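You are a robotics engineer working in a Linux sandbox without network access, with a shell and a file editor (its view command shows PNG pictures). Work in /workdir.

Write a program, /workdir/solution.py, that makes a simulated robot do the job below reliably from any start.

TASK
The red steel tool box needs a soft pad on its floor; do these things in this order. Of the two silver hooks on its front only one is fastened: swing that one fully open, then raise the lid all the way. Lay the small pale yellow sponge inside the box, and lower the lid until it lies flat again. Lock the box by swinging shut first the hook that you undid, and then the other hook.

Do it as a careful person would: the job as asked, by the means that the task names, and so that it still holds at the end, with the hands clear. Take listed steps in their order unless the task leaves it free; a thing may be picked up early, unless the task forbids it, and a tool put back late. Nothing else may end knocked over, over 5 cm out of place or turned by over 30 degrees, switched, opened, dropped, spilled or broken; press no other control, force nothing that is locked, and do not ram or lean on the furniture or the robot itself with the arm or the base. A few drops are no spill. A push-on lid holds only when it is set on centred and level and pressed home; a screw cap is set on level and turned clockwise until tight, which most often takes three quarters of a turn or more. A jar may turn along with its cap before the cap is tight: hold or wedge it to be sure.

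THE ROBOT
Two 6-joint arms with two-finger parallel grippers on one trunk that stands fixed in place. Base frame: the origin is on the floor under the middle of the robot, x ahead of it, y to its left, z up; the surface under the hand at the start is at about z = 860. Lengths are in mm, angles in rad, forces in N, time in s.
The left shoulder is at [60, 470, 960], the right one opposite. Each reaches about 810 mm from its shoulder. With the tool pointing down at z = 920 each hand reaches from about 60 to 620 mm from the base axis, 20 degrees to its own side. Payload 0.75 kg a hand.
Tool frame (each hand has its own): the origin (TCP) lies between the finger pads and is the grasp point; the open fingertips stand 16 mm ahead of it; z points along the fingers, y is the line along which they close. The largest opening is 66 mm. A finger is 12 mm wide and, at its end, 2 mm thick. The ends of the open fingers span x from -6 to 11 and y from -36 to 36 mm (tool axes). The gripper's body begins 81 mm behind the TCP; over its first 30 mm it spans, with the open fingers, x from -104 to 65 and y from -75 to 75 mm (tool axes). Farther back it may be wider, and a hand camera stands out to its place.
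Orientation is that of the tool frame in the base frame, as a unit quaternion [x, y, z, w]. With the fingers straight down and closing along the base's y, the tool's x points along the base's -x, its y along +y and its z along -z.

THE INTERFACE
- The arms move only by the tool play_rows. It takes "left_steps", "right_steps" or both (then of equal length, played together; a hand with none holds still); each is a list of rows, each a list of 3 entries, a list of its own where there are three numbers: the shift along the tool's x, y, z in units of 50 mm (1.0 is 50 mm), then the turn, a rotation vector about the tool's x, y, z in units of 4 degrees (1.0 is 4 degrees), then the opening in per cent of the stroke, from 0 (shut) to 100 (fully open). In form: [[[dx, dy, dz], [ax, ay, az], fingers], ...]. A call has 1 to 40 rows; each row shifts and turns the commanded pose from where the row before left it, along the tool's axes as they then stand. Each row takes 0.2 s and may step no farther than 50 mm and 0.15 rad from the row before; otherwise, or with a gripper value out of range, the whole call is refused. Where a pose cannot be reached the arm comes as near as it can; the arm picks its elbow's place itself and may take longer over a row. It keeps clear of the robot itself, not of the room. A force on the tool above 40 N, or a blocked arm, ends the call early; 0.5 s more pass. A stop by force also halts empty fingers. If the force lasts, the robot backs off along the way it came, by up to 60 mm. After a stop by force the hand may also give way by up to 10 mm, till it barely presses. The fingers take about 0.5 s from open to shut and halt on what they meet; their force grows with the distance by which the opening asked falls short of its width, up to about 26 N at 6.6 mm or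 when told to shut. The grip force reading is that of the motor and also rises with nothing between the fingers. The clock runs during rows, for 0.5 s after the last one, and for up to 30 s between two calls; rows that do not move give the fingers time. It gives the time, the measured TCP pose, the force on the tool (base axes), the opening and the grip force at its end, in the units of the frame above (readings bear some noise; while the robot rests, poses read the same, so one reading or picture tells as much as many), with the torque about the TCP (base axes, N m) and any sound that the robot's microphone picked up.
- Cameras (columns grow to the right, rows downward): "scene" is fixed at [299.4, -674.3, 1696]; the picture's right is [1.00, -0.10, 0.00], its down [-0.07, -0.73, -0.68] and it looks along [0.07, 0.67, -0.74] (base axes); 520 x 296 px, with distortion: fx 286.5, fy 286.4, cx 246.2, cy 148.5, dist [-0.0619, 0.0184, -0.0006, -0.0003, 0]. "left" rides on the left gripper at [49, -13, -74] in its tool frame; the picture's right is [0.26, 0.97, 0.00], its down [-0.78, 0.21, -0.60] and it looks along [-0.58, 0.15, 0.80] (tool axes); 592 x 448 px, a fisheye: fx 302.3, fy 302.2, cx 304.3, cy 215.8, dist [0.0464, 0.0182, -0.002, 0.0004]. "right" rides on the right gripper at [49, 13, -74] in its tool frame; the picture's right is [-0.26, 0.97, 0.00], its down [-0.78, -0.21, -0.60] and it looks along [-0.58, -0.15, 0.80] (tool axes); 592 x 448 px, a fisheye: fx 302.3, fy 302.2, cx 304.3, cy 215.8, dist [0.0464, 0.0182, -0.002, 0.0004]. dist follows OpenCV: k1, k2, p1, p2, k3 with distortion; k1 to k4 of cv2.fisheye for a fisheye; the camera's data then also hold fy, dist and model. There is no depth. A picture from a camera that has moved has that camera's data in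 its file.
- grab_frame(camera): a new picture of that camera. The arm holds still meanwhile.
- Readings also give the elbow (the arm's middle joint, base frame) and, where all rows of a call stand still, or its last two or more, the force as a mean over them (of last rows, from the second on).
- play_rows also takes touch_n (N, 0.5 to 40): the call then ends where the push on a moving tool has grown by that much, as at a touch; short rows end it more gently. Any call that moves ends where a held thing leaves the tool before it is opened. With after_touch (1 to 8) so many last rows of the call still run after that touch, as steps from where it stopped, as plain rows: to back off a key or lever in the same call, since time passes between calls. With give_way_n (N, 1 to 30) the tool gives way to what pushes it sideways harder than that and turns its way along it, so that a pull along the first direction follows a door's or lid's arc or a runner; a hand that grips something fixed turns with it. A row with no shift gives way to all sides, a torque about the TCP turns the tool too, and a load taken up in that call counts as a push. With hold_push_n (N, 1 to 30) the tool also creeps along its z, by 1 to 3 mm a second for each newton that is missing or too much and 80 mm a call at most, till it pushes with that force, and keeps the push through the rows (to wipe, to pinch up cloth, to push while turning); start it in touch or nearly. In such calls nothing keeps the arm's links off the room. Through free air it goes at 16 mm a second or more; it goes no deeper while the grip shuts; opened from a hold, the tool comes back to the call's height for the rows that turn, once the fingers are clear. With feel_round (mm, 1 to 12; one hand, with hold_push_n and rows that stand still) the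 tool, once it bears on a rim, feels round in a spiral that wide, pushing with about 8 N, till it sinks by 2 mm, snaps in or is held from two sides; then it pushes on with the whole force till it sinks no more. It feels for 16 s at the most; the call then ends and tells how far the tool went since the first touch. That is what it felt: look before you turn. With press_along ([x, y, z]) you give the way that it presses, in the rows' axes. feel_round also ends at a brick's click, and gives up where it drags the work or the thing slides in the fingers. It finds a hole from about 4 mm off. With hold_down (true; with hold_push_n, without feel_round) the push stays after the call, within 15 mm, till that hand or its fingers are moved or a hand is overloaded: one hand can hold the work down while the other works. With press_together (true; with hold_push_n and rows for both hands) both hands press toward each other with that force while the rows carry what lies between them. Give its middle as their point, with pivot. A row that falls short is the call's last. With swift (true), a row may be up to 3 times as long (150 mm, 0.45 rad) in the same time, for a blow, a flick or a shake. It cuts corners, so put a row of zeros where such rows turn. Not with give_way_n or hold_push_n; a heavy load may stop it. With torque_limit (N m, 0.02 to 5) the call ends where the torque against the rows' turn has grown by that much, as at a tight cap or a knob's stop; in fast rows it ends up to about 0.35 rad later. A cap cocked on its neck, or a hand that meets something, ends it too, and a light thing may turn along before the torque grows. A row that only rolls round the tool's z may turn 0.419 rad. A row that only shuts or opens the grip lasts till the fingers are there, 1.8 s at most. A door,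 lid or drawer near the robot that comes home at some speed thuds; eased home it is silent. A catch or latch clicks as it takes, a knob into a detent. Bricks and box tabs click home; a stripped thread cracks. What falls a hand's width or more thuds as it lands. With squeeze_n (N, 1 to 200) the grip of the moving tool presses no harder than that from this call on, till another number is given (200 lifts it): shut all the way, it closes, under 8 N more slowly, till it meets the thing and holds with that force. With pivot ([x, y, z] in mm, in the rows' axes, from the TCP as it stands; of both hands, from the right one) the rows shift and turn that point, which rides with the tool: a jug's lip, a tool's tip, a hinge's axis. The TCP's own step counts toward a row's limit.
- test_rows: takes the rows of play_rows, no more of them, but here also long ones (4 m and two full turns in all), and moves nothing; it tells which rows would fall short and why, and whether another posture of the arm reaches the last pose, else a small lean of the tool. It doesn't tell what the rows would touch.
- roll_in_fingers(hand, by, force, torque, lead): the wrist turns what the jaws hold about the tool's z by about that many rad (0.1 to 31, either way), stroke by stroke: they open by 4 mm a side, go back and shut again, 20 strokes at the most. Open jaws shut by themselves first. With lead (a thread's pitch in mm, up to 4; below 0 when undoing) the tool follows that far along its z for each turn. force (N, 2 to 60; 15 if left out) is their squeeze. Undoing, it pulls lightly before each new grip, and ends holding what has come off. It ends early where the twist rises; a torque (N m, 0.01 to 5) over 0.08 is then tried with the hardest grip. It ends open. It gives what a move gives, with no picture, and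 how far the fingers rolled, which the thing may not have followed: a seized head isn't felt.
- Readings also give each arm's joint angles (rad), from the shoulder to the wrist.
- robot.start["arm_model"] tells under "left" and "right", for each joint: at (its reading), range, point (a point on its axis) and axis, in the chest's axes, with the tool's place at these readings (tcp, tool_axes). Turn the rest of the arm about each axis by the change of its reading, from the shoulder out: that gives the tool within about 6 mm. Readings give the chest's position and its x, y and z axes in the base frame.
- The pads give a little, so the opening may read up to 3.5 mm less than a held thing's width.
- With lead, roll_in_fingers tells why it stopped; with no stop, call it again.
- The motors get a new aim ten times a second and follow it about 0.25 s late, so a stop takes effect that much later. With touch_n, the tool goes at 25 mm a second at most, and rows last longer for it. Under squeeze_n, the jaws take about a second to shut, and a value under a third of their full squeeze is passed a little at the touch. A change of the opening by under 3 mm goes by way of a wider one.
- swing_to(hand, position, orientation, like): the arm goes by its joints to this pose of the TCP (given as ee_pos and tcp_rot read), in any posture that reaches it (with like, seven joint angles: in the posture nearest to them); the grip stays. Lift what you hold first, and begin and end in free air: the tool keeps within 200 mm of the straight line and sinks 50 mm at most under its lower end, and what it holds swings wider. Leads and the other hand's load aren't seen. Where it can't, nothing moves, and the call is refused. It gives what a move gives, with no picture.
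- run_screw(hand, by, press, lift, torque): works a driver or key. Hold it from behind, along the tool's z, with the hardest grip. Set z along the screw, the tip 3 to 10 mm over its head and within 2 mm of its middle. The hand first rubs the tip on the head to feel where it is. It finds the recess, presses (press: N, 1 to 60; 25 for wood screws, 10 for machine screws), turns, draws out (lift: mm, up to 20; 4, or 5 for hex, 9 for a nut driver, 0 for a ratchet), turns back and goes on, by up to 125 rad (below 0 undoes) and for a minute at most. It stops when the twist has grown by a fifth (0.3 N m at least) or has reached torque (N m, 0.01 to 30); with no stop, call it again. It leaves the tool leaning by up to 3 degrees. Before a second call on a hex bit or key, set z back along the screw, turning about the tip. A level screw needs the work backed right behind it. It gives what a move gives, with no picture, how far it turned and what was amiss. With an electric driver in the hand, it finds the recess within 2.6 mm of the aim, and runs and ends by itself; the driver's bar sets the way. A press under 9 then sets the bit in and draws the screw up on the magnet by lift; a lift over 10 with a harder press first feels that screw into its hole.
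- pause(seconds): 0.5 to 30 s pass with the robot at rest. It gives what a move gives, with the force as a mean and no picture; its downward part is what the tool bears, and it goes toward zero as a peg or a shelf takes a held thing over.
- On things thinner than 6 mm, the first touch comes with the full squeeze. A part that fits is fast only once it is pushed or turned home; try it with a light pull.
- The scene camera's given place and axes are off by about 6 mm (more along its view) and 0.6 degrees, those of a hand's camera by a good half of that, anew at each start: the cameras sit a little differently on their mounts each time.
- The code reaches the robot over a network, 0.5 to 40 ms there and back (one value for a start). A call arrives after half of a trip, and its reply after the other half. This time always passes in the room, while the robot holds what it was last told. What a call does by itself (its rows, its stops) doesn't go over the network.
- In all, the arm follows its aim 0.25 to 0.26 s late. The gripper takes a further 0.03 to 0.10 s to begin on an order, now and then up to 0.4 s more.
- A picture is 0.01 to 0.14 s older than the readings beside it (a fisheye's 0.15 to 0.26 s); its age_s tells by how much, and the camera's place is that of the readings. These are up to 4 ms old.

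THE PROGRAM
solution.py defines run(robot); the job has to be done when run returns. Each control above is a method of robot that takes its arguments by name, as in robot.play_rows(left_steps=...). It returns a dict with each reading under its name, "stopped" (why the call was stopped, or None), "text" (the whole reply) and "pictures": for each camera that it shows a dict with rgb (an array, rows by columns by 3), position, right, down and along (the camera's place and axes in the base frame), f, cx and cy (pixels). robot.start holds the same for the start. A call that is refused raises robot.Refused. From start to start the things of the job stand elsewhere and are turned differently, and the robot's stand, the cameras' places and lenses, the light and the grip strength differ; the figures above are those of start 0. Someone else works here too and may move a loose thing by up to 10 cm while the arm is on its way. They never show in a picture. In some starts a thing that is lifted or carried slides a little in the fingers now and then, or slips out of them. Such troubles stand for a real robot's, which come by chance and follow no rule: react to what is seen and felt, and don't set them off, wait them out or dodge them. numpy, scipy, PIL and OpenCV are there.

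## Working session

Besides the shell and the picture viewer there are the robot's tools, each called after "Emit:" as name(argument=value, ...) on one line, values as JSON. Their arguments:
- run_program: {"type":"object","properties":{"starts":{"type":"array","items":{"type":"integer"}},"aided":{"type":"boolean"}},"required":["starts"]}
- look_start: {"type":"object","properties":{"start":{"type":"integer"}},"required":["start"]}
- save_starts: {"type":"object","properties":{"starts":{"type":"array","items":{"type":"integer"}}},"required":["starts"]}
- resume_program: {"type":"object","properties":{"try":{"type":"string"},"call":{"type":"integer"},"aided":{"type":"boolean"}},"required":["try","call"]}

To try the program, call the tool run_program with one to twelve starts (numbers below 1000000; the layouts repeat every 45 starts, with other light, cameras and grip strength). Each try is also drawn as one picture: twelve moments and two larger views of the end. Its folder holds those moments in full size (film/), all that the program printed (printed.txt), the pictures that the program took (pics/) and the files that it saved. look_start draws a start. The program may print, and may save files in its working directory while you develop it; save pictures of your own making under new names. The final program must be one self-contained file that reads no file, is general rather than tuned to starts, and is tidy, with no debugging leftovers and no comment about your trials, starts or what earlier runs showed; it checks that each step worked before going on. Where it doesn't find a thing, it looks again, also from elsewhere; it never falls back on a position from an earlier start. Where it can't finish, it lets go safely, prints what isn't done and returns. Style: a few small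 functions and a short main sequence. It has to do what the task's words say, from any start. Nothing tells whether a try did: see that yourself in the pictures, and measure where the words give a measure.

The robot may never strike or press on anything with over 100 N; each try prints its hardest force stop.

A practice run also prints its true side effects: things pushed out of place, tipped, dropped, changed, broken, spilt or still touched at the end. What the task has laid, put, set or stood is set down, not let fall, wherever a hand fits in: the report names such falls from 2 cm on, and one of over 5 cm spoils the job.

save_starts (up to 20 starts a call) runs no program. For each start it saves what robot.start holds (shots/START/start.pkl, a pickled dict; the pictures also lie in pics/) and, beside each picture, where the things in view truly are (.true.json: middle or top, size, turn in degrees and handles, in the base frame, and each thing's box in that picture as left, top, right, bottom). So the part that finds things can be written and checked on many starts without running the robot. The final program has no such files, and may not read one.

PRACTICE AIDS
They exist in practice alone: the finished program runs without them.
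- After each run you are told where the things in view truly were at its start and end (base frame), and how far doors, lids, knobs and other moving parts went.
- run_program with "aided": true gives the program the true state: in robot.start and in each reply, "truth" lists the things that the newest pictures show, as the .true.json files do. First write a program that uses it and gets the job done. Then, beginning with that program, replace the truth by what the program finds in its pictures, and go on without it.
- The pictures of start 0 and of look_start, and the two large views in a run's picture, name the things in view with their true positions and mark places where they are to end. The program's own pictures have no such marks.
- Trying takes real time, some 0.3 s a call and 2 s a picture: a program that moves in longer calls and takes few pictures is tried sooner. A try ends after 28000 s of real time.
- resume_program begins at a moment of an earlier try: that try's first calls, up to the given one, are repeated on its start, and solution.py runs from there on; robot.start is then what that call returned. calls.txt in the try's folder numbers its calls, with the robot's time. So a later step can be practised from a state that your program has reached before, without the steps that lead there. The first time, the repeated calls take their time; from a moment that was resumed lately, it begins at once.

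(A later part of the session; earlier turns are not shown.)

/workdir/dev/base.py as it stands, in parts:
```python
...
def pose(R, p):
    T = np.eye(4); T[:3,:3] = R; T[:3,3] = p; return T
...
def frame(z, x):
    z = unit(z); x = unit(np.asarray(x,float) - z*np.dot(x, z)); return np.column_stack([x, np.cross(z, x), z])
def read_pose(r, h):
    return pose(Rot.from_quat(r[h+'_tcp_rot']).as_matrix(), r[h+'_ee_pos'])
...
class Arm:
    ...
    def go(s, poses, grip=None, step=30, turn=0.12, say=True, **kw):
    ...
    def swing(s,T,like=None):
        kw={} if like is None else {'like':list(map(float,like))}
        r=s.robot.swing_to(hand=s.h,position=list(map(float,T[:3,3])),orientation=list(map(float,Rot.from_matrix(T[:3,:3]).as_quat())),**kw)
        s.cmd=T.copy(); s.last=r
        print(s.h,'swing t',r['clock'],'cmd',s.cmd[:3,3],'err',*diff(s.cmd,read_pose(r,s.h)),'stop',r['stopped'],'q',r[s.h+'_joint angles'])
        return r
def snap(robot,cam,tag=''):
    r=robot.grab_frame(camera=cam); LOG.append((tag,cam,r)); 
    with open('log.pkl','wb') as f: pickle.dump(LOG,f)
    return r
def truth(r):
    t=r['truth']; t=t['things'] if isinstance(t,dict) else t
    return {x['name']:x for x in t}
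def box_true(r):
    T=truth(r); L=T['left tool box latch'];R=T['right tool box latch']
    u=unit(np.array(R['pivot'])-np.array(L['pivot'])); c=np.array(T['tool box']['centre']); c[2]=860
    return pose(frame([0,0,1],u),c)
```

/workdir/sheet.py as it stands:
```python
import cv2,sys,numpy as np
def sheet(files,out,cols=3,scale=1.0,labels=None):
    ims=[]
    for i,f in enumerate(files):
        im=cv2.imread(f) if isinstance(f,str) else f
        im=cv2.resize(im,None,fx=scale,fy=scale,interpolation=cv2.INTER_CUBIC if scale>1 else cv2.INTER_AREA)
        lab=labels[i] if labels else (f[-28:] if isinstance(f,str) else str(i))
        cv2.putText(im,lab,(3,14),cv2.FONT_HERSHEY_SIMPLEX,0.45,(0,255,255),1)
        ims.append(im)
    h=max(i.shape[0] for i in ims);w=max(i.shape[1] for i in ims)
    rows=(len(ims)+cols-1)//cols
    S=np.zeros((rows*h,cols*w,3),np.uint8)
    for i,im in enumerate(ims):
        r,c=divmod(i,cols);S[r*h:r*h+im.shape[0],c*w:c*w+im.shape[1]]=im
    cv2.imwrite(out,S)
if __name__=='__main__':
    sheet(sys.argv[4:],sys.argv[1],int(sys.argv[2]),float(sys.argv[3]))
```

View /tmp/a.png

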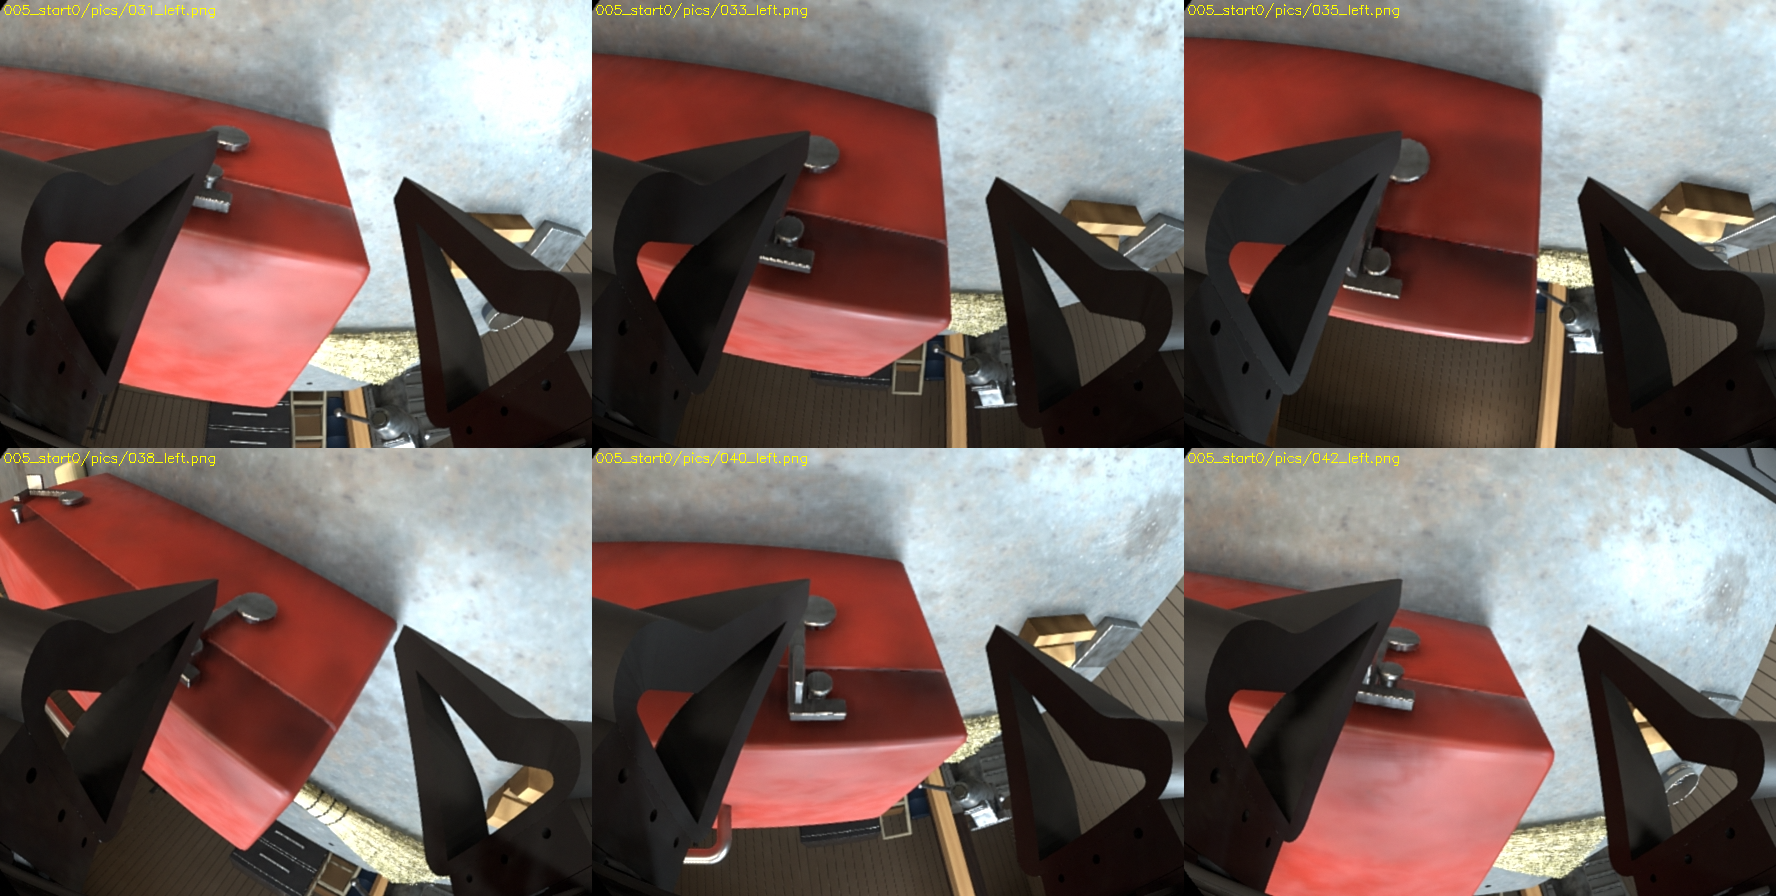

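```bash
cd /workdir; cat > dev/vis0.py <<'E'
import sys; sys.path.insert(0,'/workdir'); sys.path.insert(0,'/workdir/dev')
from base import *
from sheet import sheet
def cam_pose(pic):
    return pose(Rot.from_matrix(np.column_stack([pic['right'],pic['down'],pic['along']])).as_matrix(),pic['position'])
def project(pic,P):
    """P in camera axes"""
    P=np.asarray(P,float); k=pic['dist']
    if pic['model']=='fisheye':
        r=np.hypot(P[...,0],P[...,1])+1e-9; t=np.arctan2(r,P[...,2]); t2=t*t
        s=t*(1+t2*(k[0]+t2*(k[1]+t2*(k[2]+t2*k[3]))))/r
        x,y=P[...,0]*s,P[...,1]*s
    else:
        z=np.maximum(P[...,2],1); a,b=P[...,0]/z,P[...,1]/z; r2=a*a+b*b; s=1+r2*(k[0]+r2*(k[1]+r2*k[4]))
        x=a*s+2*k[2]*a*b+k[3]*(r2+2*a*a); y=b*s+k[2]*(r2+2*b*b)+2*k[3]*a*b
    return np.stack([pic['f']*x+pic['cx'],pic['fy']*y+pic['cy']],-1)
def apply(T,P): return np.asarray(P,float)@T[:3,:3].T+T[:3,3]
def cuboid(lo,hi):
    c=np.array([[x,y,z] for x in (lo[0],hi[0]) for y in (lo[1],hi[1]) for z in (lo[2],hi[2])],float)
    return [(c[i],c[j]) for i in range(8) for j in range(i) if bin(i^j).count('1')==1]
def draw(pic,T,segs,scale=1,col=(0,255,0),im=None):
    if im is None: im=cv2.resize(np.ascontiguousarray(pic['rgb'][...,::-1]),None,fx=scale,fy=scale,interpolation=cv2.INTER_CUBIC)
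    for a,b in segs:
        P=apply(T,np.linspace(a,b,20)); ok=P[:,2]>5
        if ok.sum()<2: continue
        uv=(project(pic,P[ok])+0.5)*scale-0.5
        cv2.polylines(im,[np.round(uv*16).astype(np.int32)],False,col,1,cv2.LINE_AA,4)
    return im
def redness(rgb):
    f=rgb.astype(np.float32); R,G,B=f[...,0],f[...,1],f[...,2]
    return (R-G-np.abs(G-B))/(R+15)
E
python3 - <<'E'
import sys; sys.path.insert(0,'/workdir/dev')
from vis0 import *
log=pickle.load(open('runs/005_start0/log.pkl','rb'))
B=box_true(log[0][2])
ims=[]
for i in [0,2,3,5,8,9,11,15,17]:
    tag,cam,r=log[i]; pic=r['pictures'][cam]
    T=np.linalg.inv(cam_pose(pic))@B
    segs=cuboid([-200,-100,0],[200,100,120])+cuboid([-200,-100,120],[200,100,160])+[([120,-108,85],[170.6,-108,103]),([-120,-108,85],[-110,-108,138]),([-60,0,200],[60,0,200])]
    ims.append(draw(pic,T,segs))
sheet(ims,'/tmp/a.png',3,1)
E
```

```text
(no output)
```

View /tmp/a.png

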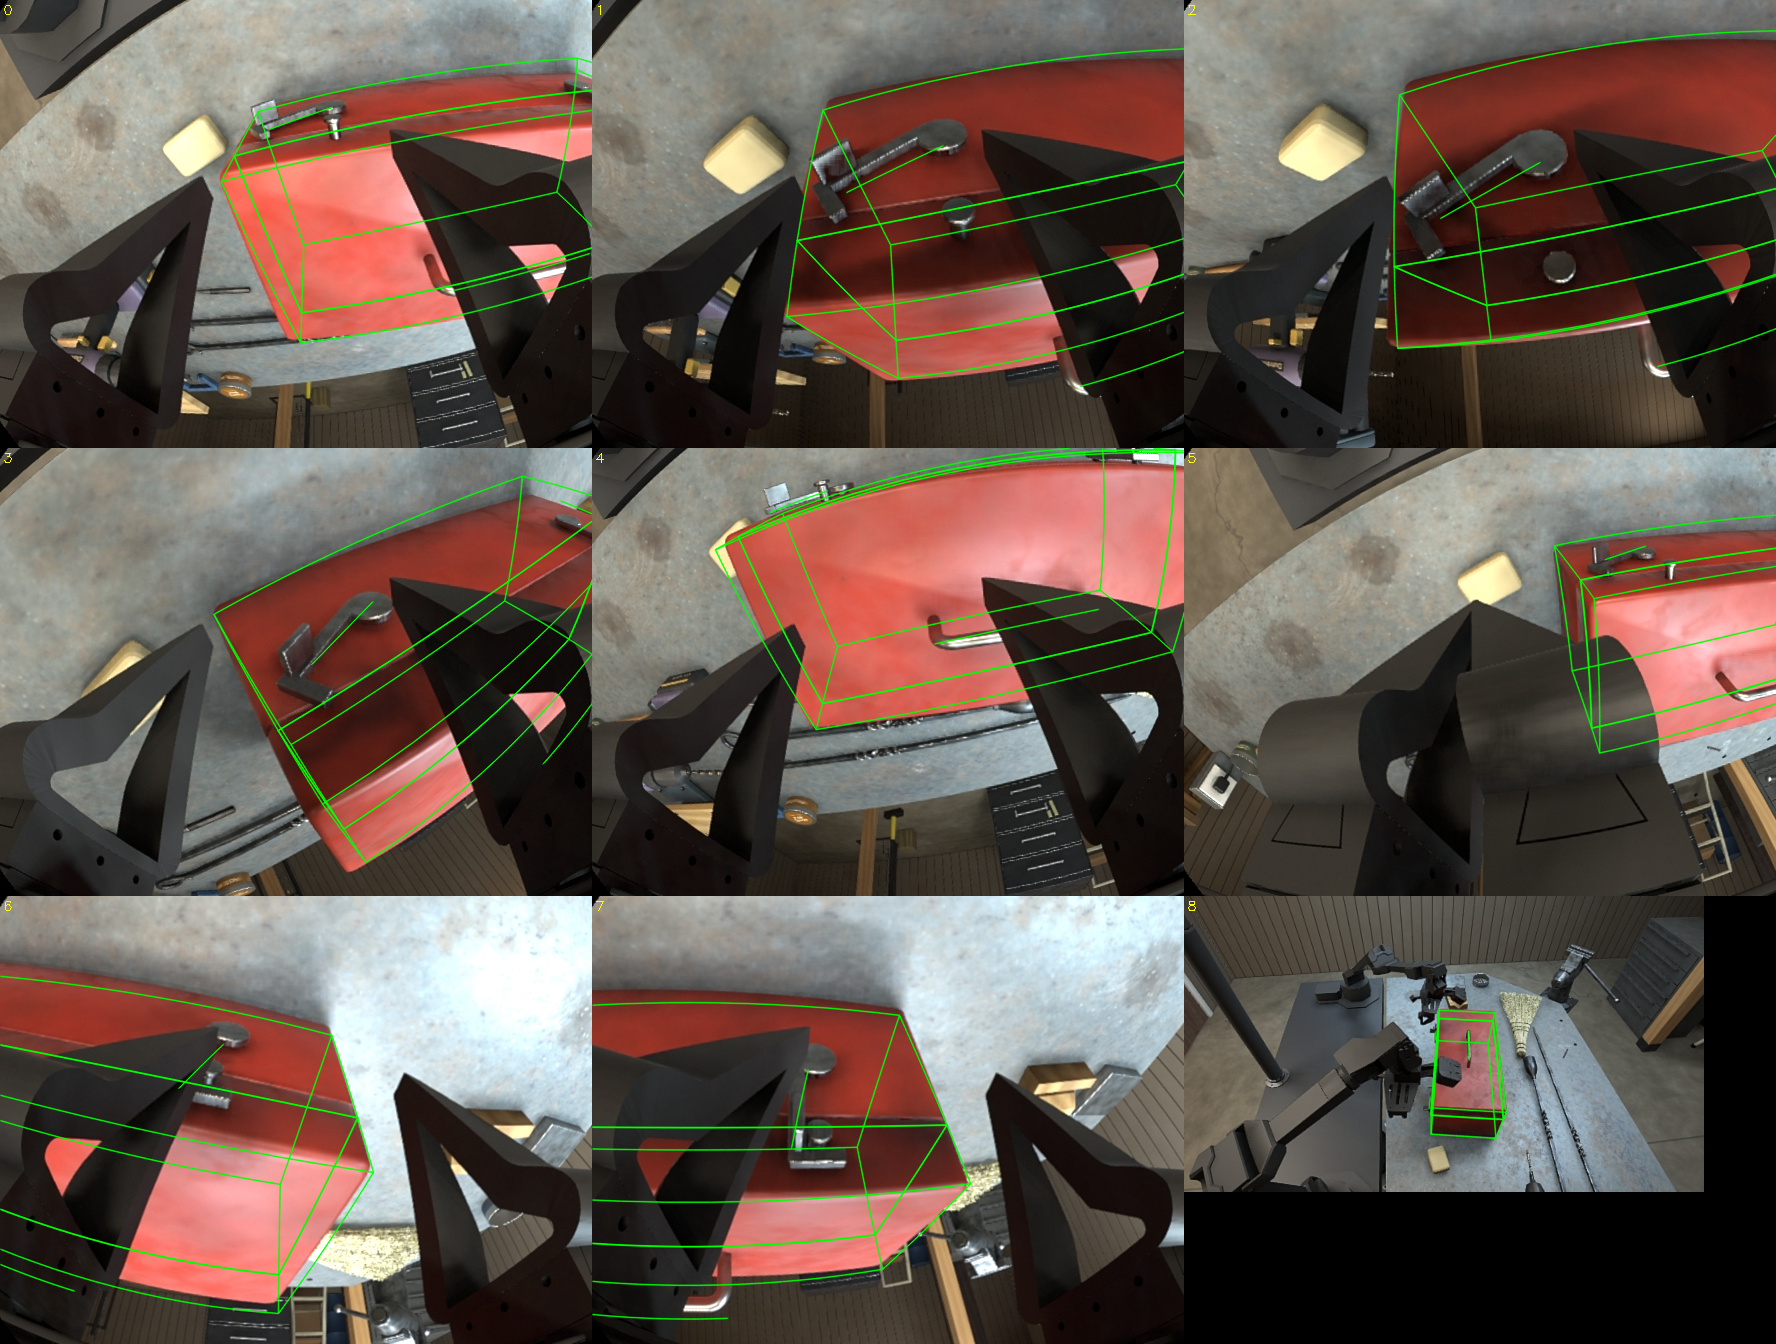

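```bash
cd /workdir; python3 - <<'E'
import sys; sys.path.insert(0,'/workdir/dev')
from vis0 import *
ims=[]
for s in range(0,50,2):
    st=pickle.load(open(f'shots/{s}/start.pkl','rb'))
    out=[]
    for h in ('left','right'):
        pic=st['pictures'][h]; M=np.linalg.inv(read_pose(st,h))@cam_pose(pic)
        out+= [M[:3,3].round(0),M[:3,2],pic['f'],pic['cx'],pic['cy'],pic['rgb'].shape[:2],pic['model'][:4]]
    print(s,*out)
    if s<24: ims.append(st['pictures']['right' if s%4 else 'left']['rgb'][...,::-1].copy())
sheet(ims,'/tmp/a.png',4,0.7)
E
```

```text
0 [ 48. -13. -74.] [-0.58  0.15  0.8 ] 302.3 304.3 215.8 (448, 592) fish [ 49.  13. -74.] [-0.58 -0.15  0.8 ] 302.3 304.3 215.8 (448, 592) fish
2 [ 50. -12. -74.] [-0.58  0.15  0.8 ] 302.3 304.3 215.8 (448, 592) fish [ 47.  13. -74.] [-0.58 -0.15  0.8 ] 302.3 304.3 215.8 (448, 592) fish
4 [ 48. -14. -74.] [-0.58  0.15  0.8 ] 302.3 304.3 215.8 (448, 592) fish [ 50.  13. -74.] [-0.58 -0.15  0.8 ] 302.3 304.3 215.8 (448, 592) fish
6 [ 50. -12. -74.] [-0.58  0.15  0.8 ] 302.3 304.3 215.8 (448, 592) fish [ 47.  12. -74.] [-0.58 -0.15  0.8 ] 302.3 304.3 215.8 (448, 592) fish
8 [ 48. -13. -74.] [-0.58  0.15  0.8 ] 302.3 304.3 215.8 (448, 592) fish [ 50.  13. -74.] [-0.58 -0.15  0.8 ] 302.3 304.3 215.8 (448, 592) fish
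10 [ 48. -13. -74.] [-0.58  0.15  0.8 ] 302.3 304.3 215.8 (448, 592) fish [ 49.  13. -74.] [-0.58 -0.15  0.8 ] 302.3 304.3 215.8 (448, 592) fish
12 [ 48. -14. -74.] [-0.58  0.15  0.8 ] 302.3 304.3 215.8 (448, 592) fish [ 50.  14. -74.] [-0.58 -0.15  0.8 ] 302.3 304.3 215.8 (448, 592) fish
14 [ 49. -11. -74.] [-0.58  0.15  0.8 ] 302.3 304.3 215.8 (448, 592) fish [ 48.  11. -74.] [-0.58 -0.15  0.8 ] 302.3 304.3 215.8 (448, 592) fish
16 [ 47. -13. -74.] [-0.58  0.15  0.8 ] 302.3 304.3 215.8 (448, 592) fish [ 50.  13. -74.] [-0.58 -0.15  0.8 ] 302.3 304.3 215.8 (448, 592) fish
18 [ 48. -13. -74.] [-0.58  0.15  0.8 ] 302.3 304.3 215.8 (448, 592) fish [ 50.  13. -74.] [-0.58 -0.15  0.8 ] 302.3 304.3 215.8 (448, 592) fish
20 [ 49. -12. -74.] [-0.58  0.15  0.8 ] 302.3 304.3 215.8 (448, 592) fish [ 48.  12. -74.] [-0.58 -0.15  0.8 ] 302.3 304.3 215.8 (448, 592) fish
22 [ 48. -12. -74.] [-0.58  0.15  0.8 ] 302.3 304.3 215.8 (448, 592) fish [ 48.  12. -74.] [-0.58 -0.15  0.8 ] 302.3 304.3 215.8 (448, 592) fish
24 [ 49. -13. -74.] [-0.58  0.15  0.8 ] 302.3 304.3 215.8 (448, 592) fish [ 48.  14. -74.] [-0.58 -0.15  0.8 ] 302.3 304.3 215.8 (448, 592) fish
26 [ 49. -14. -74.] [-0.58  0.15  0.8 ] 302.3 304.3 215.8 (448, 592) fish [ 49.  14. -74.] [-0.58 -0.15  0.8 ] 302.3 304.3 215.8 (448, 592) fish
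28 [ 48. -14. -74.] [-0.58  0.15  0.8 ] 302.3 304.3 215.8 (448, 592) fish [ 50.  13. -74.] [-0.57 -0.15  0.8 ] 302.3 304.3 215.8 (448, 592) fish
30 [ 50. -12. -73.] [-0.58  0.15  0.8 ] 302.3 304.3 215.8 (448, 592) fish [ 48.  12. -74.] [-0.58 -0.15  0.8 ] 302.3 304.3 215.8 (448, 592) fish
32 [ 50. -13. -74.] [-0.58  0.15  0.8 ] 302.3 304.3 215.8 (448, 592) fish [ 48.  13. -74.] [-0.58 -0.15  0.8 ] 302.3 304.3 215.8 (448, 592) fish
34 [ 48. -12. -74.] [-0.58  0.15  0.8 ] 302.3 304.3 215.8 (448, 592) fish [ 49.  12. -74.] [-0.58 -0.15  0.8 ] 302.3 304.3 215.8 (448, 592) fish
36 [ 46. -13. -72.] [-0.58  0.15  0.8 ] 302.3 304.3 215.8 (448, 592) fish [ 50.  13. -74.] [-0.58 -0.15  0.8 ] 302.3 304.3 215.8 (448, 592) fish
38 [ 48. -13. -74.] [-0.58  0.15  0.8 ] 302.3 304.3 215.8 (448, 592) fish [ 49.  13. -74.] [-0.58 -0.15  0.8 ] 302.3 304.3 215.8 (448, 592) fish
40 [ 50. -14. -74.] [-0.58  0.15  0.8 ] 302.3 304.3 215.8 (448, 592) fish [ 48.  14. -74.] [-0.58 -0.15  0.8 ] 302.3 304.3 215.8 (448, 592) fish
42 [ 48. -12. -74.] [-0.58  0.15  0.8 ] 302.3 304.3 215.8 (448, 592) fish [ 49.  12. -74.] [-0.58 -0.15  0.8 ] 302.3 304.3 215.8 (448, 592) fish
44 [ 49. -12. -74.] [-0.58  0.15  0.8 ] 302.3 304.3 215.8 (448, 592) fish [ 48.  12. -74.] [-0.58 -0.15  0.8 ] 302.3 304.3 215.8 (448, 592) fish
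46 [ 48. -12. -74.] [-0.58  0.15  0.8 ] 302.3 304.3 215.8 (448, 592) fish [ 49.  12. -74.] [-0.58 -0.15  0.8 ] 302.3 304.3 215.8 (448, 592) fish
48 [ 49. -12. -74.] [-0.58  0.15  0.8 ] 302.3 304.3 215.8 (448, 592) fish [ 48.  12. -74.] [-0.58 -0.15  0.8 ] 302.3 304.3 215.8 (448, 592) fish
```

View /tmp/a.png

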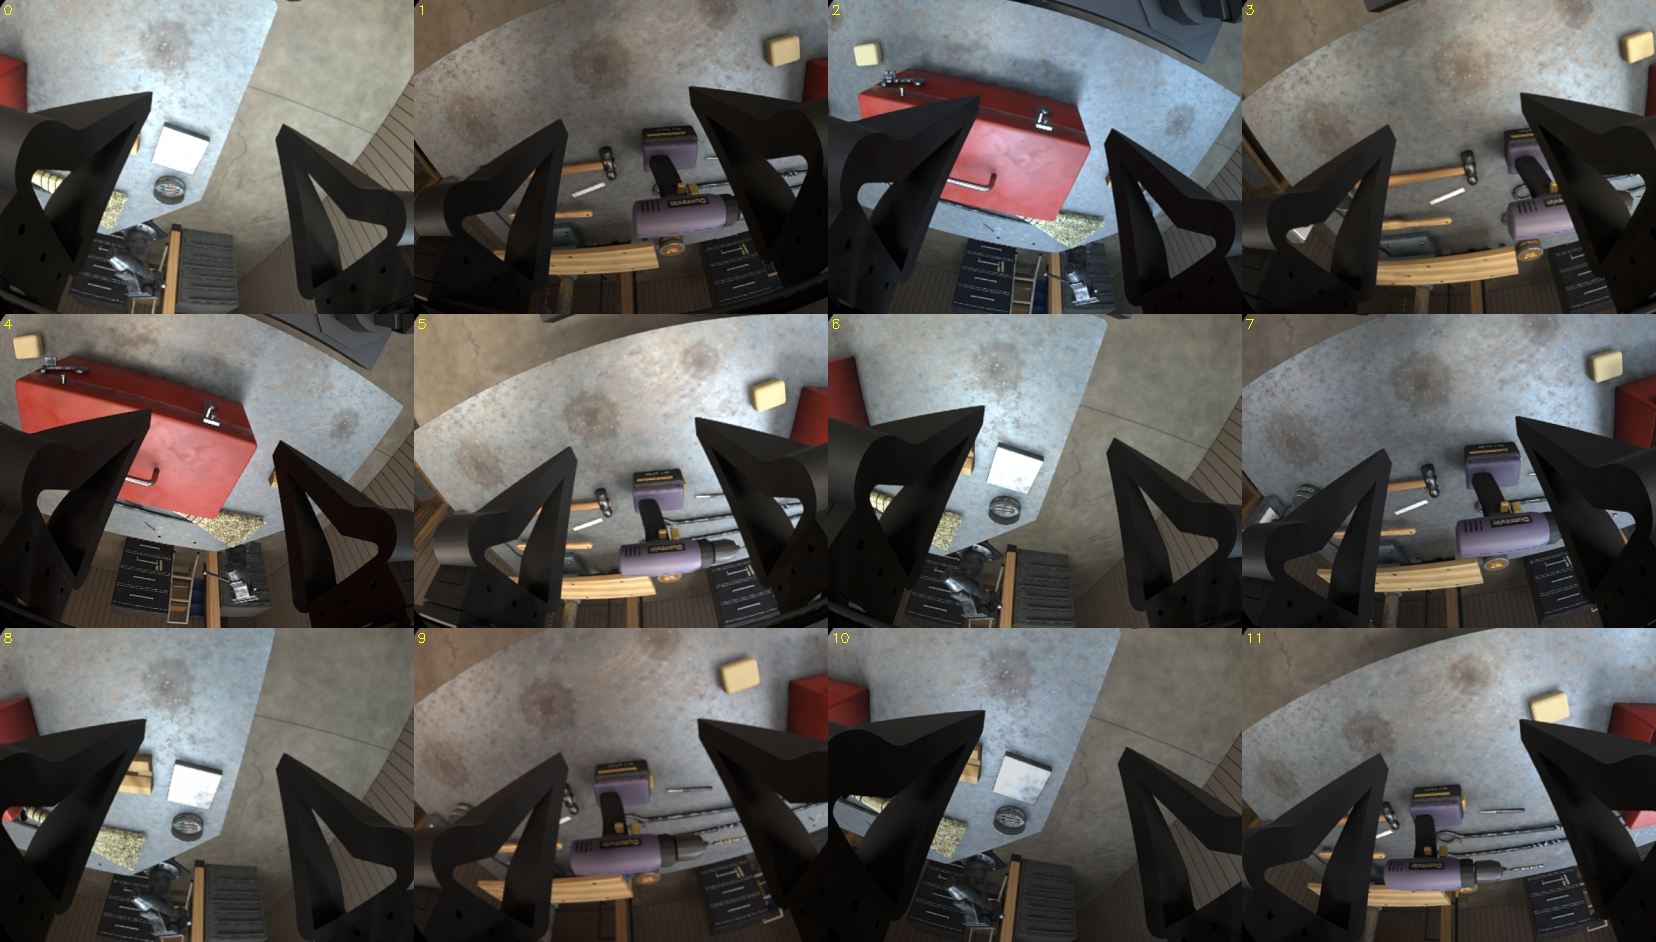

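```bash
cd /workdir; cat >> dev/base.py <<'E'
def ik(T,h):
    sg=1 if h=='right' else -1
    z=T[:3,2]; W=T[:3,3]-199.7*z-np.array([60,-470*sg,960])
    a=np.arctan2(W[1],W[0]); r=np.hypot(W[0],W[1]); D=np.linalg.norm(W)
    c=(D*D-305.9**2-300**2)/(2*305.9*300)
    e=np.arccos(np.clip(c,-1,1)); u=np.arctan2(r,W[2])-np.arctan2(300*np.sin(e),305.9+300*np.cos(e)); f=u+e
    fw=np.array([np.sin(f)*np.cos(a),np.sin(f)*np.sin(a),np.cos(f)]); l=np.array([-np.sin(a),np.cos(a),0]); d=np.cross(l,fw)
    q5=np.arccos(np.clip(z@fw,-1,1)); q4=np.arctan2(z@l,z@d); y0=np.cos(q4)*l-np.sin(q4)*d
    q6=np.arctan2(np.cross(y0,T[:3,1])@z,y0@T[:3,1])
    return np.array([sg*a,u-0.1974,0,e+0.1974,sg*q4,q5,sg*q6]),D
def state(r):
    T=truth(r); return {k:(v.get('now') if 'now' in v else (v['centre'],v.get('yaw'),v.get('tilt'))) for k,v in T.items() if 'tool box' in k}
E
python3 - <<'E'
import sys; sys.path.insert(0,'/workdir/dev')
from vis0 import *
log=pickle.load(open('runs/005_start0/log.pkl','rb'))
for i in [2,5,12,14]:
    tag,cam,r=log[i]; print(ik(read_pose(r,cam),cam),r[cam+'_joint angles'])
E
cat > dev/e2.py <<'E'
def run(robot):
    B=box_true(robot.start)
    R=Arm(robot,'right'); L=Arm(robot,'left')
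    def at(p,z,x): return B@pose(frame(z,x),p)
    def see(tag=''): 
        r=snap(robot,'scene',tag); print(tag,state(r)); return r
    # finger pictures over the plain table
    R.swing(pose(frame([-0.5,0,-1],[-1,0,0]),[330,-470,1020]))
    L.swing(pose(frame([-0.5,0,-1],[-1,0,0]),[330,250,1020]))
    for g in (100,70,40,15,0):
        for A in (R,L):
            A.go([A.cmd]*4,grip=g,say=False); snap(robot,A.h,'finger')
    # mutual pictures
    for A in (R,L): A.go(A.cmd+np.array([[0,0,0,0]]*2+[[0,0,0,180]]+[[0,0,0,0]]),grip=100)
    L.swing(pose(frame([0,-1,0],[0,0,-1]),[300,110,1300]))
    for x in ([-1,0,0],[0,-1,0],[1,0.2,0]):
        R.swing(pose(frame([0,0.01,-1],x),[250,-130,1170]) if 0 else pose(frame([0,1,0.01],x if x[1]>=0 else [0,0,-1]),[300,-110,1300]))
        snap(robot,'left','mutual'); snap(robot,'scene','mutual')
    R.swing(pose(frame([1,0.3,0],[0,0,-1]),[370,-20,1370]))
    snap(robot,'left','mutual')
    R.swing(pose(frame([1,0.3,0],[0,1,0]),[370,-20,1370]))
    snap(robot,'left','mutual')
    R.swing(pose(frame([0,0,-1],[-1,0,0]),[300,-470,1160]))
    # push the left hook open
    z=[0.3,0.15,-1]; x=[0,-1,0]
    L.swing(at([-150,-124,220],z,x))
    L.go([L.cmd]*3,grip=0)
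    L.go(at([-140,-124,150],z,x)); snap(robot,'left','hook')
    for p in ([-125,-124,148],[-115,-124,148],[-105,-124,146],[-95,-124,142],[-85,-124,135],[-78,-124,126],[-72,-124,116],[-70,-124,108]):
        L.go(at(p,z,x),step=4); r=snap(robot,'left','hook'); print(state(r))
    L.go(at([-90,-130,200],z,x)); see()
    L.swing(pose(frame([0,0,-1],[-1,0,0]),[300,470,1160]))
    # lid by the handle
    z=[-0.3,0.2,-1]; x=[1,0,0]
    R.go(R.cmd,grip=100)
    R.swing(at([30,-2,270],z,x)); snap(robot,'right','handle')
    R.go(at([20,-2,203],z,x)); snap(robot,'right','handle')
    R.go([R.cmd]*4,grip=0)
    def hp(a):
        a=np.radians(a); return [20,100-102*np.cos(a)+83*np.sin(a),120+102*np.sin(a)+83*np.cos(a)]
    for a in (5,10,15): R.go(at(hp(a),z,x),step=8)
    see('lifted')
    R.go([R.cmd]*4,grip=100); see('released')
    robot.pause(seconds=3); see('later')
E
cat dev/base.py dev/e2.py > solution.py
```

```text
Traceback (most recent call last):
  File "<stdin>", line 5, in <module>
  File "/workdir/dev/base.py", line 11, in read_pose
    return pose(Rot.from_quat(r[h+'_tcp_rot']).as_matrix(), r[h+'_ee_pos'])
                              ~^^^^^^^^^^^^^^
KeyError: 'right_tcp_rot'
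```

Emit:
run_program(starts=[0], aided=true)

```text
start 0: the program ran to its end; ended at 72 s after 76 calls; force stops 1, the hardest at 40 N; side effects: none; picture: runs/006_start0/film.png
truly, at the start (base frame, mm): left tool box latch middle [383.0, 28.0, 974.0], turned to 0.0 degrees (shut 0.0, open 60.0); tool box lid middle [470.0, -103.0, 1017.0], turned to -0.0 degrees (shut 0.0, open 105.0); waxing sponge middle [350.0, -370.0, 874.0]; tool box middle [472.0, -103.0, 922.0], turned -100.0 degrees; right tool box latch middle [339.0, -231.0, 955.0], turned to 60.0 degrees (shut 0.0, open 60.0); steel bench block middle [530.0, 470.0, 870.0], turned -97.0 degrees; wooden vee block middle [515.0, 330.0, 876.0], turned -86.0 degrees
truly, at the end (base frame, mm): tool box lid middle [471.0, -120.0, 1017.0], turned to -0.0 degrees (shut 0.0, open 105.0); waxing sponge middle [350.0, -370.0, 874.0]; tool box middle [473.0, -120.0, 922.0], turned -98.0 degrees; right tool box latch middle [344.0, -251.0, 955.0], turned to 60.0 degrees (shut 0.0, open 60.0); forged broom handle middle [692.0, -361.0, 874.0], turned -96.0 degrees; steel bench block middle [530.0, 470.0, 870.0], turned -97.0 degrees; broom head middle [731.0, 66.0, 877.0], turned -107.0 degrees; wooden vee block middle [515.0, 330.0, 876.0], turned -86.0 degrees; drill chuck middle [527.0, -531.0, 1058.0], turned to 0.0 degrees (shut 0.0, open 360.0); twisted fire poker middle [781.0, -293.0, 868.0], turned -94.0 degrees
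truly, parts that move: left tool box latch turns from 0 (shut) to 60 (open) degrees: 0 at the start, 0 to 50 on the way, 50 at the end; tool box lid turns from 0 (shut) to 105 (open) degrees: -0 at the start, -0 to 11.9 on the way, -0 at the end; right tool box latch turns from 0 (shut) to 60 (open) degrees: 60 at the start, 60 to 60 on the way, 60 at the end; drill chuck turns from 0 (shut) to 360 (open) degrees: 0 at the start, 0 to 0 on the way, 0 at the end; drill battery release latch turns from 0 (shut) to 14 (open) degrees: -0 at the start, -0 to -0 on the way, -0 at the end; drill trigger slides from 0 (shut) to 8 (open) mm: -0 at the start, -0 to -0 on the way, -0 at the end; drill direction switch slides from -5 (shut) to 5 (open) mm: 5 at the start, 5 to 5 on the way, 5 at the end
] [-1.06  1.29 -0.08] F [19.1, 13.6, 12.5] w 65.4 0.1 stop None q [0.689, 0.422, 0.0, 1.047, 0.04, 1.36, -0.74]  []
right t 63.4 cmd [ 466.62 -122.37 1063.  ] err [  4.88  -1.63 -13.1 ] [-1.06  0.99 -0.95] F [12.4, 7.9, 6.4] w 5.0 26.3 stop None q [0.686, 0.419, 0.0, 1.052, 0.035, 1.351, -0.728]  []
right t 64.3 cmd [ 474.13 -123.67 1071.57] err [ -1.43  -0.63 -19.57] [-1.62  2.21 -1.09] F [-23.6, -17.2, -19.4] w 5.0 26.6 stop None q [0.682, 0.443, 0.0, 1.002, 0.042, 1.401, -0.728]  []
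right t 65.3 cmd [ 482.35 -125.09 1079.45] err [ -1.85  -0.41 -18.05] [-1.7   2.29 -1.09] F [-26.4, -19.4, -19.4] w 5.2 25.5 stop None q [0.67, 0.476, 0.0, 0.918, 0.044, 1.454, -0.737]  []
right t 66.7 cmd [ 491.21 -126.62 1086.57] err [ -2.01  -0.28 -16.67] [-1.59  2.39 -1.23] F [1.9, 1.5, 0.3] w 5.3 26.5 stop stopped in row 2 (right hand): the force on the tool passed its limit at 40 N (the readings are from after the stop); the commanded pose is now the measured one q [0.656, 0.517, 0.0, 0.82, 0.049, 1.511, -0.744]  []
clock: 66.7
left_ee_pos: [304.2, 469.7, 1154.4]
left_tcp_rot: [-0.002, 1.0, 0.0, -0.01]
left_ft_force: [0.1, -0.7, 0.0]
left_ft_torque: [0.05, -0.22, 0.03]
left_gripper_width: 0.0
left_finger_force: 19.8
left_joint angles: [0.002, -0.321, 0.0, 1.585, 0.0, 1.897, 0.005]
left_elbow: [22.3, 470.9, 1264.0]
right_ee_pos: [489.2, -126.9, 1069.9]
right_tcp_rot: [-0.639, 0.755, 0.018, 0.147]
right_ft_force: [1.9, 1.5, 0.3]
right_ft_torque: [0.33, -0.5, -0.17]
right_gripper_width: 5.3
right_finger_force: 26.5
right_joint angles: [0.656, 0.517, 0.0, 0.82, 0.049, 1.511, -0.744]
right_elbow: [218.3, -347.8, 1191.2]
right joints allow a turn about the tool's z of: [3.665, -2.269]
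chest position: [0.1, 0.0, 960.0]
chest axes: [[1.0, 0.0, 0.0], [0.0, 1.0, 0.0001], [0.0, -0.0001, 1.0]]
stops so far: 1, the hardest at 40 N
stopped in row 2 (right hand): the force on the tool passed its limit at 40 N (the readings are from after the stop); the commanded pose is now the measured one
lifted {'tool box lid': 11.9, 'tool box': ([473.0, -120.0, 922.0], -98.0, 0), 'right tool box latch': 60.0}
right t 68.5 cmd [ 489.2 -126.9 1069.9] err [-0.8  0.5 -1.6] [-0.41  0.09  0.13] F [-5.7, -5.0, -4.9] w 66.0 0.1 stop None q [0.66, 0.518, 0.0, 0.822, 0.045, 1.513, -0.745]  []
released {'tool box lid': -0.0, 'tool box': ([473.0, -120.0, 922.0], -98.0, 0), 'right tool box latch': 60.0}
later {'tool box lid': -0.0, 'tool box': ([473.0, -120.0, 922.0], -98.0, 0), 'right tool box latch': 60.0}
```

```bash
cd /workdir; grep -n -v '^left_\|^right_\|^chest' runs/006_start0/printed.txt | cut -c1-220 | sed -n 10,40p; python3 - <<'E'
import sys; sys.path.insert(0,'/workdir/dev')
from vis0 import *
log=pickle.load(open('runs/006_start0/log.pkl','rb'))
print(log[0][2].keys(), log[0][2]['text'])
print([(i,t,c) for i,(t,c,r) in enumerate(log)])
ims=[r['pictures'][c]['rgb'][...,::-1].copy() for t,c,r in log if t=='mutual' and c=='left']
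ims+=[log[0][2]['pictures']['right']['rgb'][...,::-1].copy()]
sheet(ims,'/tmp/a.png',3,1)
E
```

```text
10:right swing t 35.3 cmd [ 370.  -20. 1370.] err [ 1.7  4.7 -9.2] [-0.8   0.69  0.1 ] stop None q [1.276, 0.307, 0.0, 0.791, 1.88, -1.061, -0.569]
11:right swing t 39.4 cmd [ 300. -470. 1160.] err [ 6.6  1.1 -5.2] [0.34 1.03 0.23] stop None q [0.002, -0.314, 0.0, 1.578, 0.005, 1.895, -0.002]
12:left swing t 41.7 cmd [ 375.38   65.94 1080.  ] err [-0.08  1.56 -6.8 ] [ 0.67  0.63 -0.05] stop None q [0.853, 0.349, 0.0, 1.08, 0.136, 1.433, 0.703]
13:left t 43.3 cmd [ 375.38   65.94 1080.  ] err [ 0.22  1.26 -6.6 ] [ 0.93  0.84 -0.06] F [-13.1, 14.9, -8.4] w 0.0 19.9 stop None q [0.855, 0.354, 0.0, 1.07, 0.134, 1.442, 0.705]  []
14:left t 44.4 cmd [ 373.68   56.09 1010.  ] err [ 3.42  1.71 -1.2 ] [0.64 0.43 0.21] F [1.8, -1.4, 6.8] w 0.0 20.3 stop None q [0.867, 0.372, 0.0, 1.262, 0.134, 1.227, 0.693]  []
15:left t 45.8 cmd [ 371.12   41.31 1008.  ] err [ 0.78  6.09 -6.7 ] [1.01 0.77 0.3 ] F [-14.5, 23.2, -4.4] w 0.0 20.7 stop None q [0.89, 0.398, 0.0, 1.243, 0.126, 1.225, 0.719]  []
16:{'left tool box latch': 0.0, 'tool box lid': -0.0, 'tool box': ([473.0, -105.0, 922.0], -100.0, 0), 'right tool box latch': 60.0}
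17:left t 47.0 cmd [ 369.42   31.45 1008.  ] err [ 3.68  7.45 -6.6 ] [0.97 0.47 0.58] F [-13.6, 24.0, -5.0] w 0.0 20.4 stop None q [0.901, 0.422, 0.0, 1.206, 0.119, 1.232, 0.737]  []
18:{'left tool box latch': 0.0, 'tool box lid': -0.0, 'tool box': ([475.0, -112.0, 922.0], -99.0, 0), 'right tool box latch': 60.0}
19:left t 48.2 cmd [ 367.71   21.6  1006.  ] err [-0.41  4.5  -6.3 ] [1.01 0.51 0.11] F [-12.6, 16.4, -4.6] w 0.0 20.2 stop None q [0.925, 0.449, 0.0, 1.169, 0.113, 1.241, 0.754]  []
20:{'left tool box latch': 0.0, 'tool box lid': -0.0, 'tool box': ([477.0, -118.0, 922.0], -98.0, 0), 'right tool box latch': 60.0}
21:left t 49.4 cmd [ 366.01   11.75 1002.  ] err [ 0.19  4.15 -7.9 ] [0.8  0.75 0.06] F [-10.8, 17.1, -4.4] w 0.0 20.5 stop None q [0.939, 0.482, 0.0, 1.136, 0.113, 1.241, 0.768]  []
22:{'left tool box latch': 5.9, 'tool box lid': -0.0, 'tool box': ([477.0, -118.0, 922.0], -98.0, 0), 'right tool box latch': 60.0}
23:left t 50.8 cmd [364.3    1.89 995.  ] err [ 0.3   4.01 -5.2 ] [0.79 0.79 0.29] F [-15.0, 21.9, -5.0] w 0.0 20.6 stop None q [0.953, 0.51, 0.0, 1.103, 0.11, 1.241, 0.785]  []
24:{'left tool box latch': 19.1, 'tool box lid': -0.0, 'tool box': ([477.0, -118.0, 922.0], -98.0, 0), 'right tool box latch': 60.0}
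25:left t 52.0 cmd [363.11  -5.   986.  ] err [-1.61  3.9  -4.  ] [0.8  0.88 0.16] F [-11.4, 15.8, 1.4] w 0.0 20.7 stop None q [0.965, 0.527, 0.0, 1.1, 0.108, 1.225, 0.796]  []
26:{'tool box lid': -0.0, 'tool box': ([477.0, -118.0, 922.0], -98.0, 0), 'right tool box latch': 60.0}
27:left t 53.2 cmd [362.09 -10.92 976.  ] err [-3.39  3.12 -2.9 ] [0.69 0.89 0.15] F [-13.1, 20.1, 1.0] w 0.0 19.8 stop None q [0.977, 0.548, 0.0, 1.096, 0.106, 1.208, 0.808]  []
28:{'tool box lid': -0.0, 'tool box': ([477.0, -119.0, 922.0], -98.0, 0), 'right tool box latch': 60.0}
29:left t 54.5 cmd [361.75 -12.89 968.  ] err [-2.65  0.69  1.3 ] [0.19 0.58 0.17] F [-1.1, -1.0, 10.0] w 0.0 20.8 stop None q [0.981, 0.555, 0.0, 1.098, 0.106, 1.187, 0.81]  []
30:{'tool box lid': -0.0, 'tool box': ([478.0, -120.0, 922.0], -98.0, 0), 'right tool box latch': 60.0}
31:left t 55.9 cmd [ 359.24    7.84 1060.  ] err [ -1.04  -3.14 -29.4 ] [ 2.53  1.97 -0.26] F [-0.5, -1.4, -7.6] w 0.0 20.8 stop None q [0.963, 0.538, 0.0, 0.913, 0.103, 1.44, 0.81]  []
32: {'left tool box latch': 49.9, 'tool box lid': -0.0, 'tool box': ([478.0, -120.0, 922.0], -98.0, 0), 'right tool box latch': 60.0}
33:left swing t 57.7 cmd [ 300.  470. 1160.] err [ 5.7 -1.1 -5. ] [0.   0.8  0.11] stop None q [0.003, -0.318, 0.0, 1.58, 0.002, 1.894, 0.005]
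34:right t 58.5 cmd [ 300. -470. 1160.] err [ 3.5  0.3 -5.5] [0.23 1.26 0.11] F [4.9, 0.5, 1.7] w 65.6 0.0 stop None q [-0.002, -0.321, 0.0, 1.585, 0.003, 1.899, -0.002]  []
35:right swing t 60.1 cmd [ 464.92 -132.22 1130.  ] err [-0.72 -2.68 -7.2 ] [-1.07  0.97 -0.21] stop None q [0.677, 0.443, 0.0, 0.764, 0.04, 1.618, -0.74]
36:right t 61.4 cmd [ 466.62 -122.37 1063.  ] err [  2.98   0.07 -13.  ] [-1.06  1.29 -0.08] F [19.1, 13.6, 12.5] w 65.4 0.1 stop None q [0.689, 0.422, 0.0, 1.047, 0.04, 1.36, -0.74]  []
37:right t 63.4 cmd [ 466.62 -122.37 1063.  ] err [  4.88  -1.63 -13.1 ] [-1.06  0.99 -0.95] F [12.4, 7.9, 6.4] w 5.0 26.3 stop None q [0.686, 0.419, 0.0, 1.052, 0.035, 1.351, -0.728]  []
38:right t 64.3 cmd [ 474.13 -123.67 1071.57] err [ -1.43  -0.63 -19.57] [-1.62  2.21 -1.09] F [-23.6, -17.2, -19.4] w 5.0 26.6 stop None q [0.682, 0.443, 0.0, 1.002, 0.042, 1.401, -0.728]  []
39:right t 65.3 cmd [ 482.35 -125.09 1079.45] err [ -1.85  -0.41 -18.05] [-1.7   2.29 -1.09] F [-26.4, -19.4, -19.4] w 5.2 25.5 stop None q [0.67, 0.476, 0.0, 0.918, 0.044, 1.454, -0.737]  []
40:right t 66.7 cmd [ 491.21 -126.62 1086.57] err [ -2.01  -0.28 -16.67] [-1.59  2.39 -1.23] F [1.9, 1.5, 0.3] w 5.3 26.5 stop stopped in row 2 (right hand): the force on the tool passed its limit at 40 N (the readings a
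dict_keys(['stopped', 'text', 'taken', 'truth', 'pictures']) taken
[(0, 'finger', 'right'), (1, 'finger', 'left'), (2, 'finger', 'right'), (3, 'finger', 'left'), (4, 'finger', 'right'), (5, 'finger', 'left'), (6, 'finger', 'right'), (7, 'finger', 'left'), (8, 'finger', 'right'), (9, 'finger', 'left'), (10, 'mutual', 'left'), (11, 'mutual', 'scene'), (12, 'mutual', 'left'), (13, 'mutual', 'scene'), (14, 'mutual', 'left'), (15, 'mutual', 'scene'), (16, 'mutual', 'left'), (17, 'mutual', 'left'), (18, 'hook', 'left'), (19, 'hook', 'left'), (20, 'hook', 'left'), (21, 'hook', 'left'), (22, 'hook', 'left'), (23, 'hook', 'left'), (24, 'hook', 'left'), (25, 'hook', 'left'), (26, 'hook', 'left'), (27, '', 'scene'), (28, 'handle', 'right'), (29, 'handle', 'right'), (30, 'lifted', 'scene'), (31, 'released', 'scene'), (32, 'later', 'scene')]
```

View /tmp/a.png

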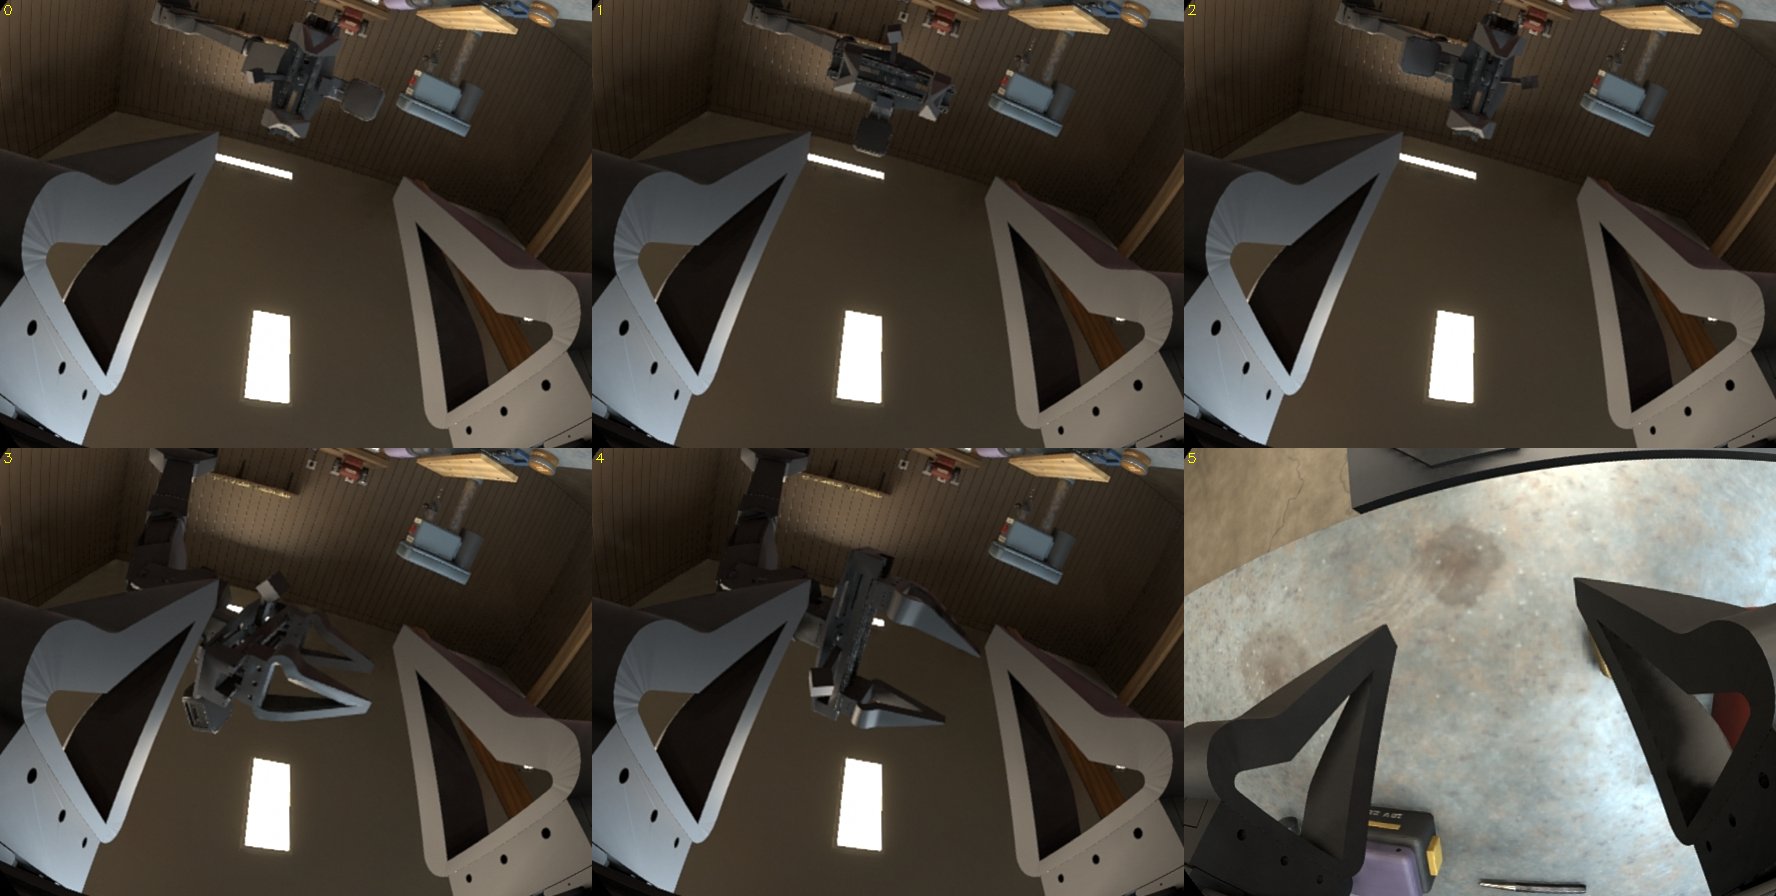

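```bash
cd /workdir; python3 - <<'E'
import sys; sys.path.insert(0,'/workdir/dev')
from vis0 import *
log=pickle.load(open('runs/006_start0/log.pkl','rb'))
ims=[log[i][2]['pictures'][log[i][1]]['rgb'][...,::-1].copy() for i in (18,19,21,23,26,29)]
sheet(ims,'/tmp/a.png',3,1)
# rectify on the inner face plane of each finger
ims=[]
for i,w in ((0,66),(1,66),(2,46.2),(3,46.2)):
    t,c,r=log[i]; pic=r['pictures'][c]; sg=1 if c=='right' else -1
    M=pose(np.column_stack([[-0.26*sg,0.97,0],[-0.78,-0.21*sg,-0.6],[-0.58,-0.15*sg,0.8]]),[49,13*sg,-74]); M[:3,:3]=Rot.from_matrix(M[:3,:3]).as_matrix()
    y=-sg*w/2
    X,Z=np.meshgrid(np.arange(-50,50,0.25),np.arange(-80,30,0.25))
    uv=project(pic,apply(np.linalg.inv(M),np.stack([X,X*0+y,Z],-1))).astype(np.float32)
    im=cv2.remap(pic['rgb'][...,::-1].copy(),uv[...,0],uv[...,1],cv2.INTER_CUBIC)
    im=(255*(im/255.)**0.6).astype(np.uint8)
    for x in range(-50,50,10): cv2.line(im,((x+50)*4,0),((x+50)*4,440),(0,255,0) if x==0 else (0,120,0),1)
    for z in range(-80,30,10): cv2.line(im,(0,(z+80)*4),(400,(z+80)*4),(0,255,0) if z==0 else (0,120,0),1)
    ims.append(im)
sheet(ims,'/tmp/b.png',4,1)
E
```

```text
(no output)
```

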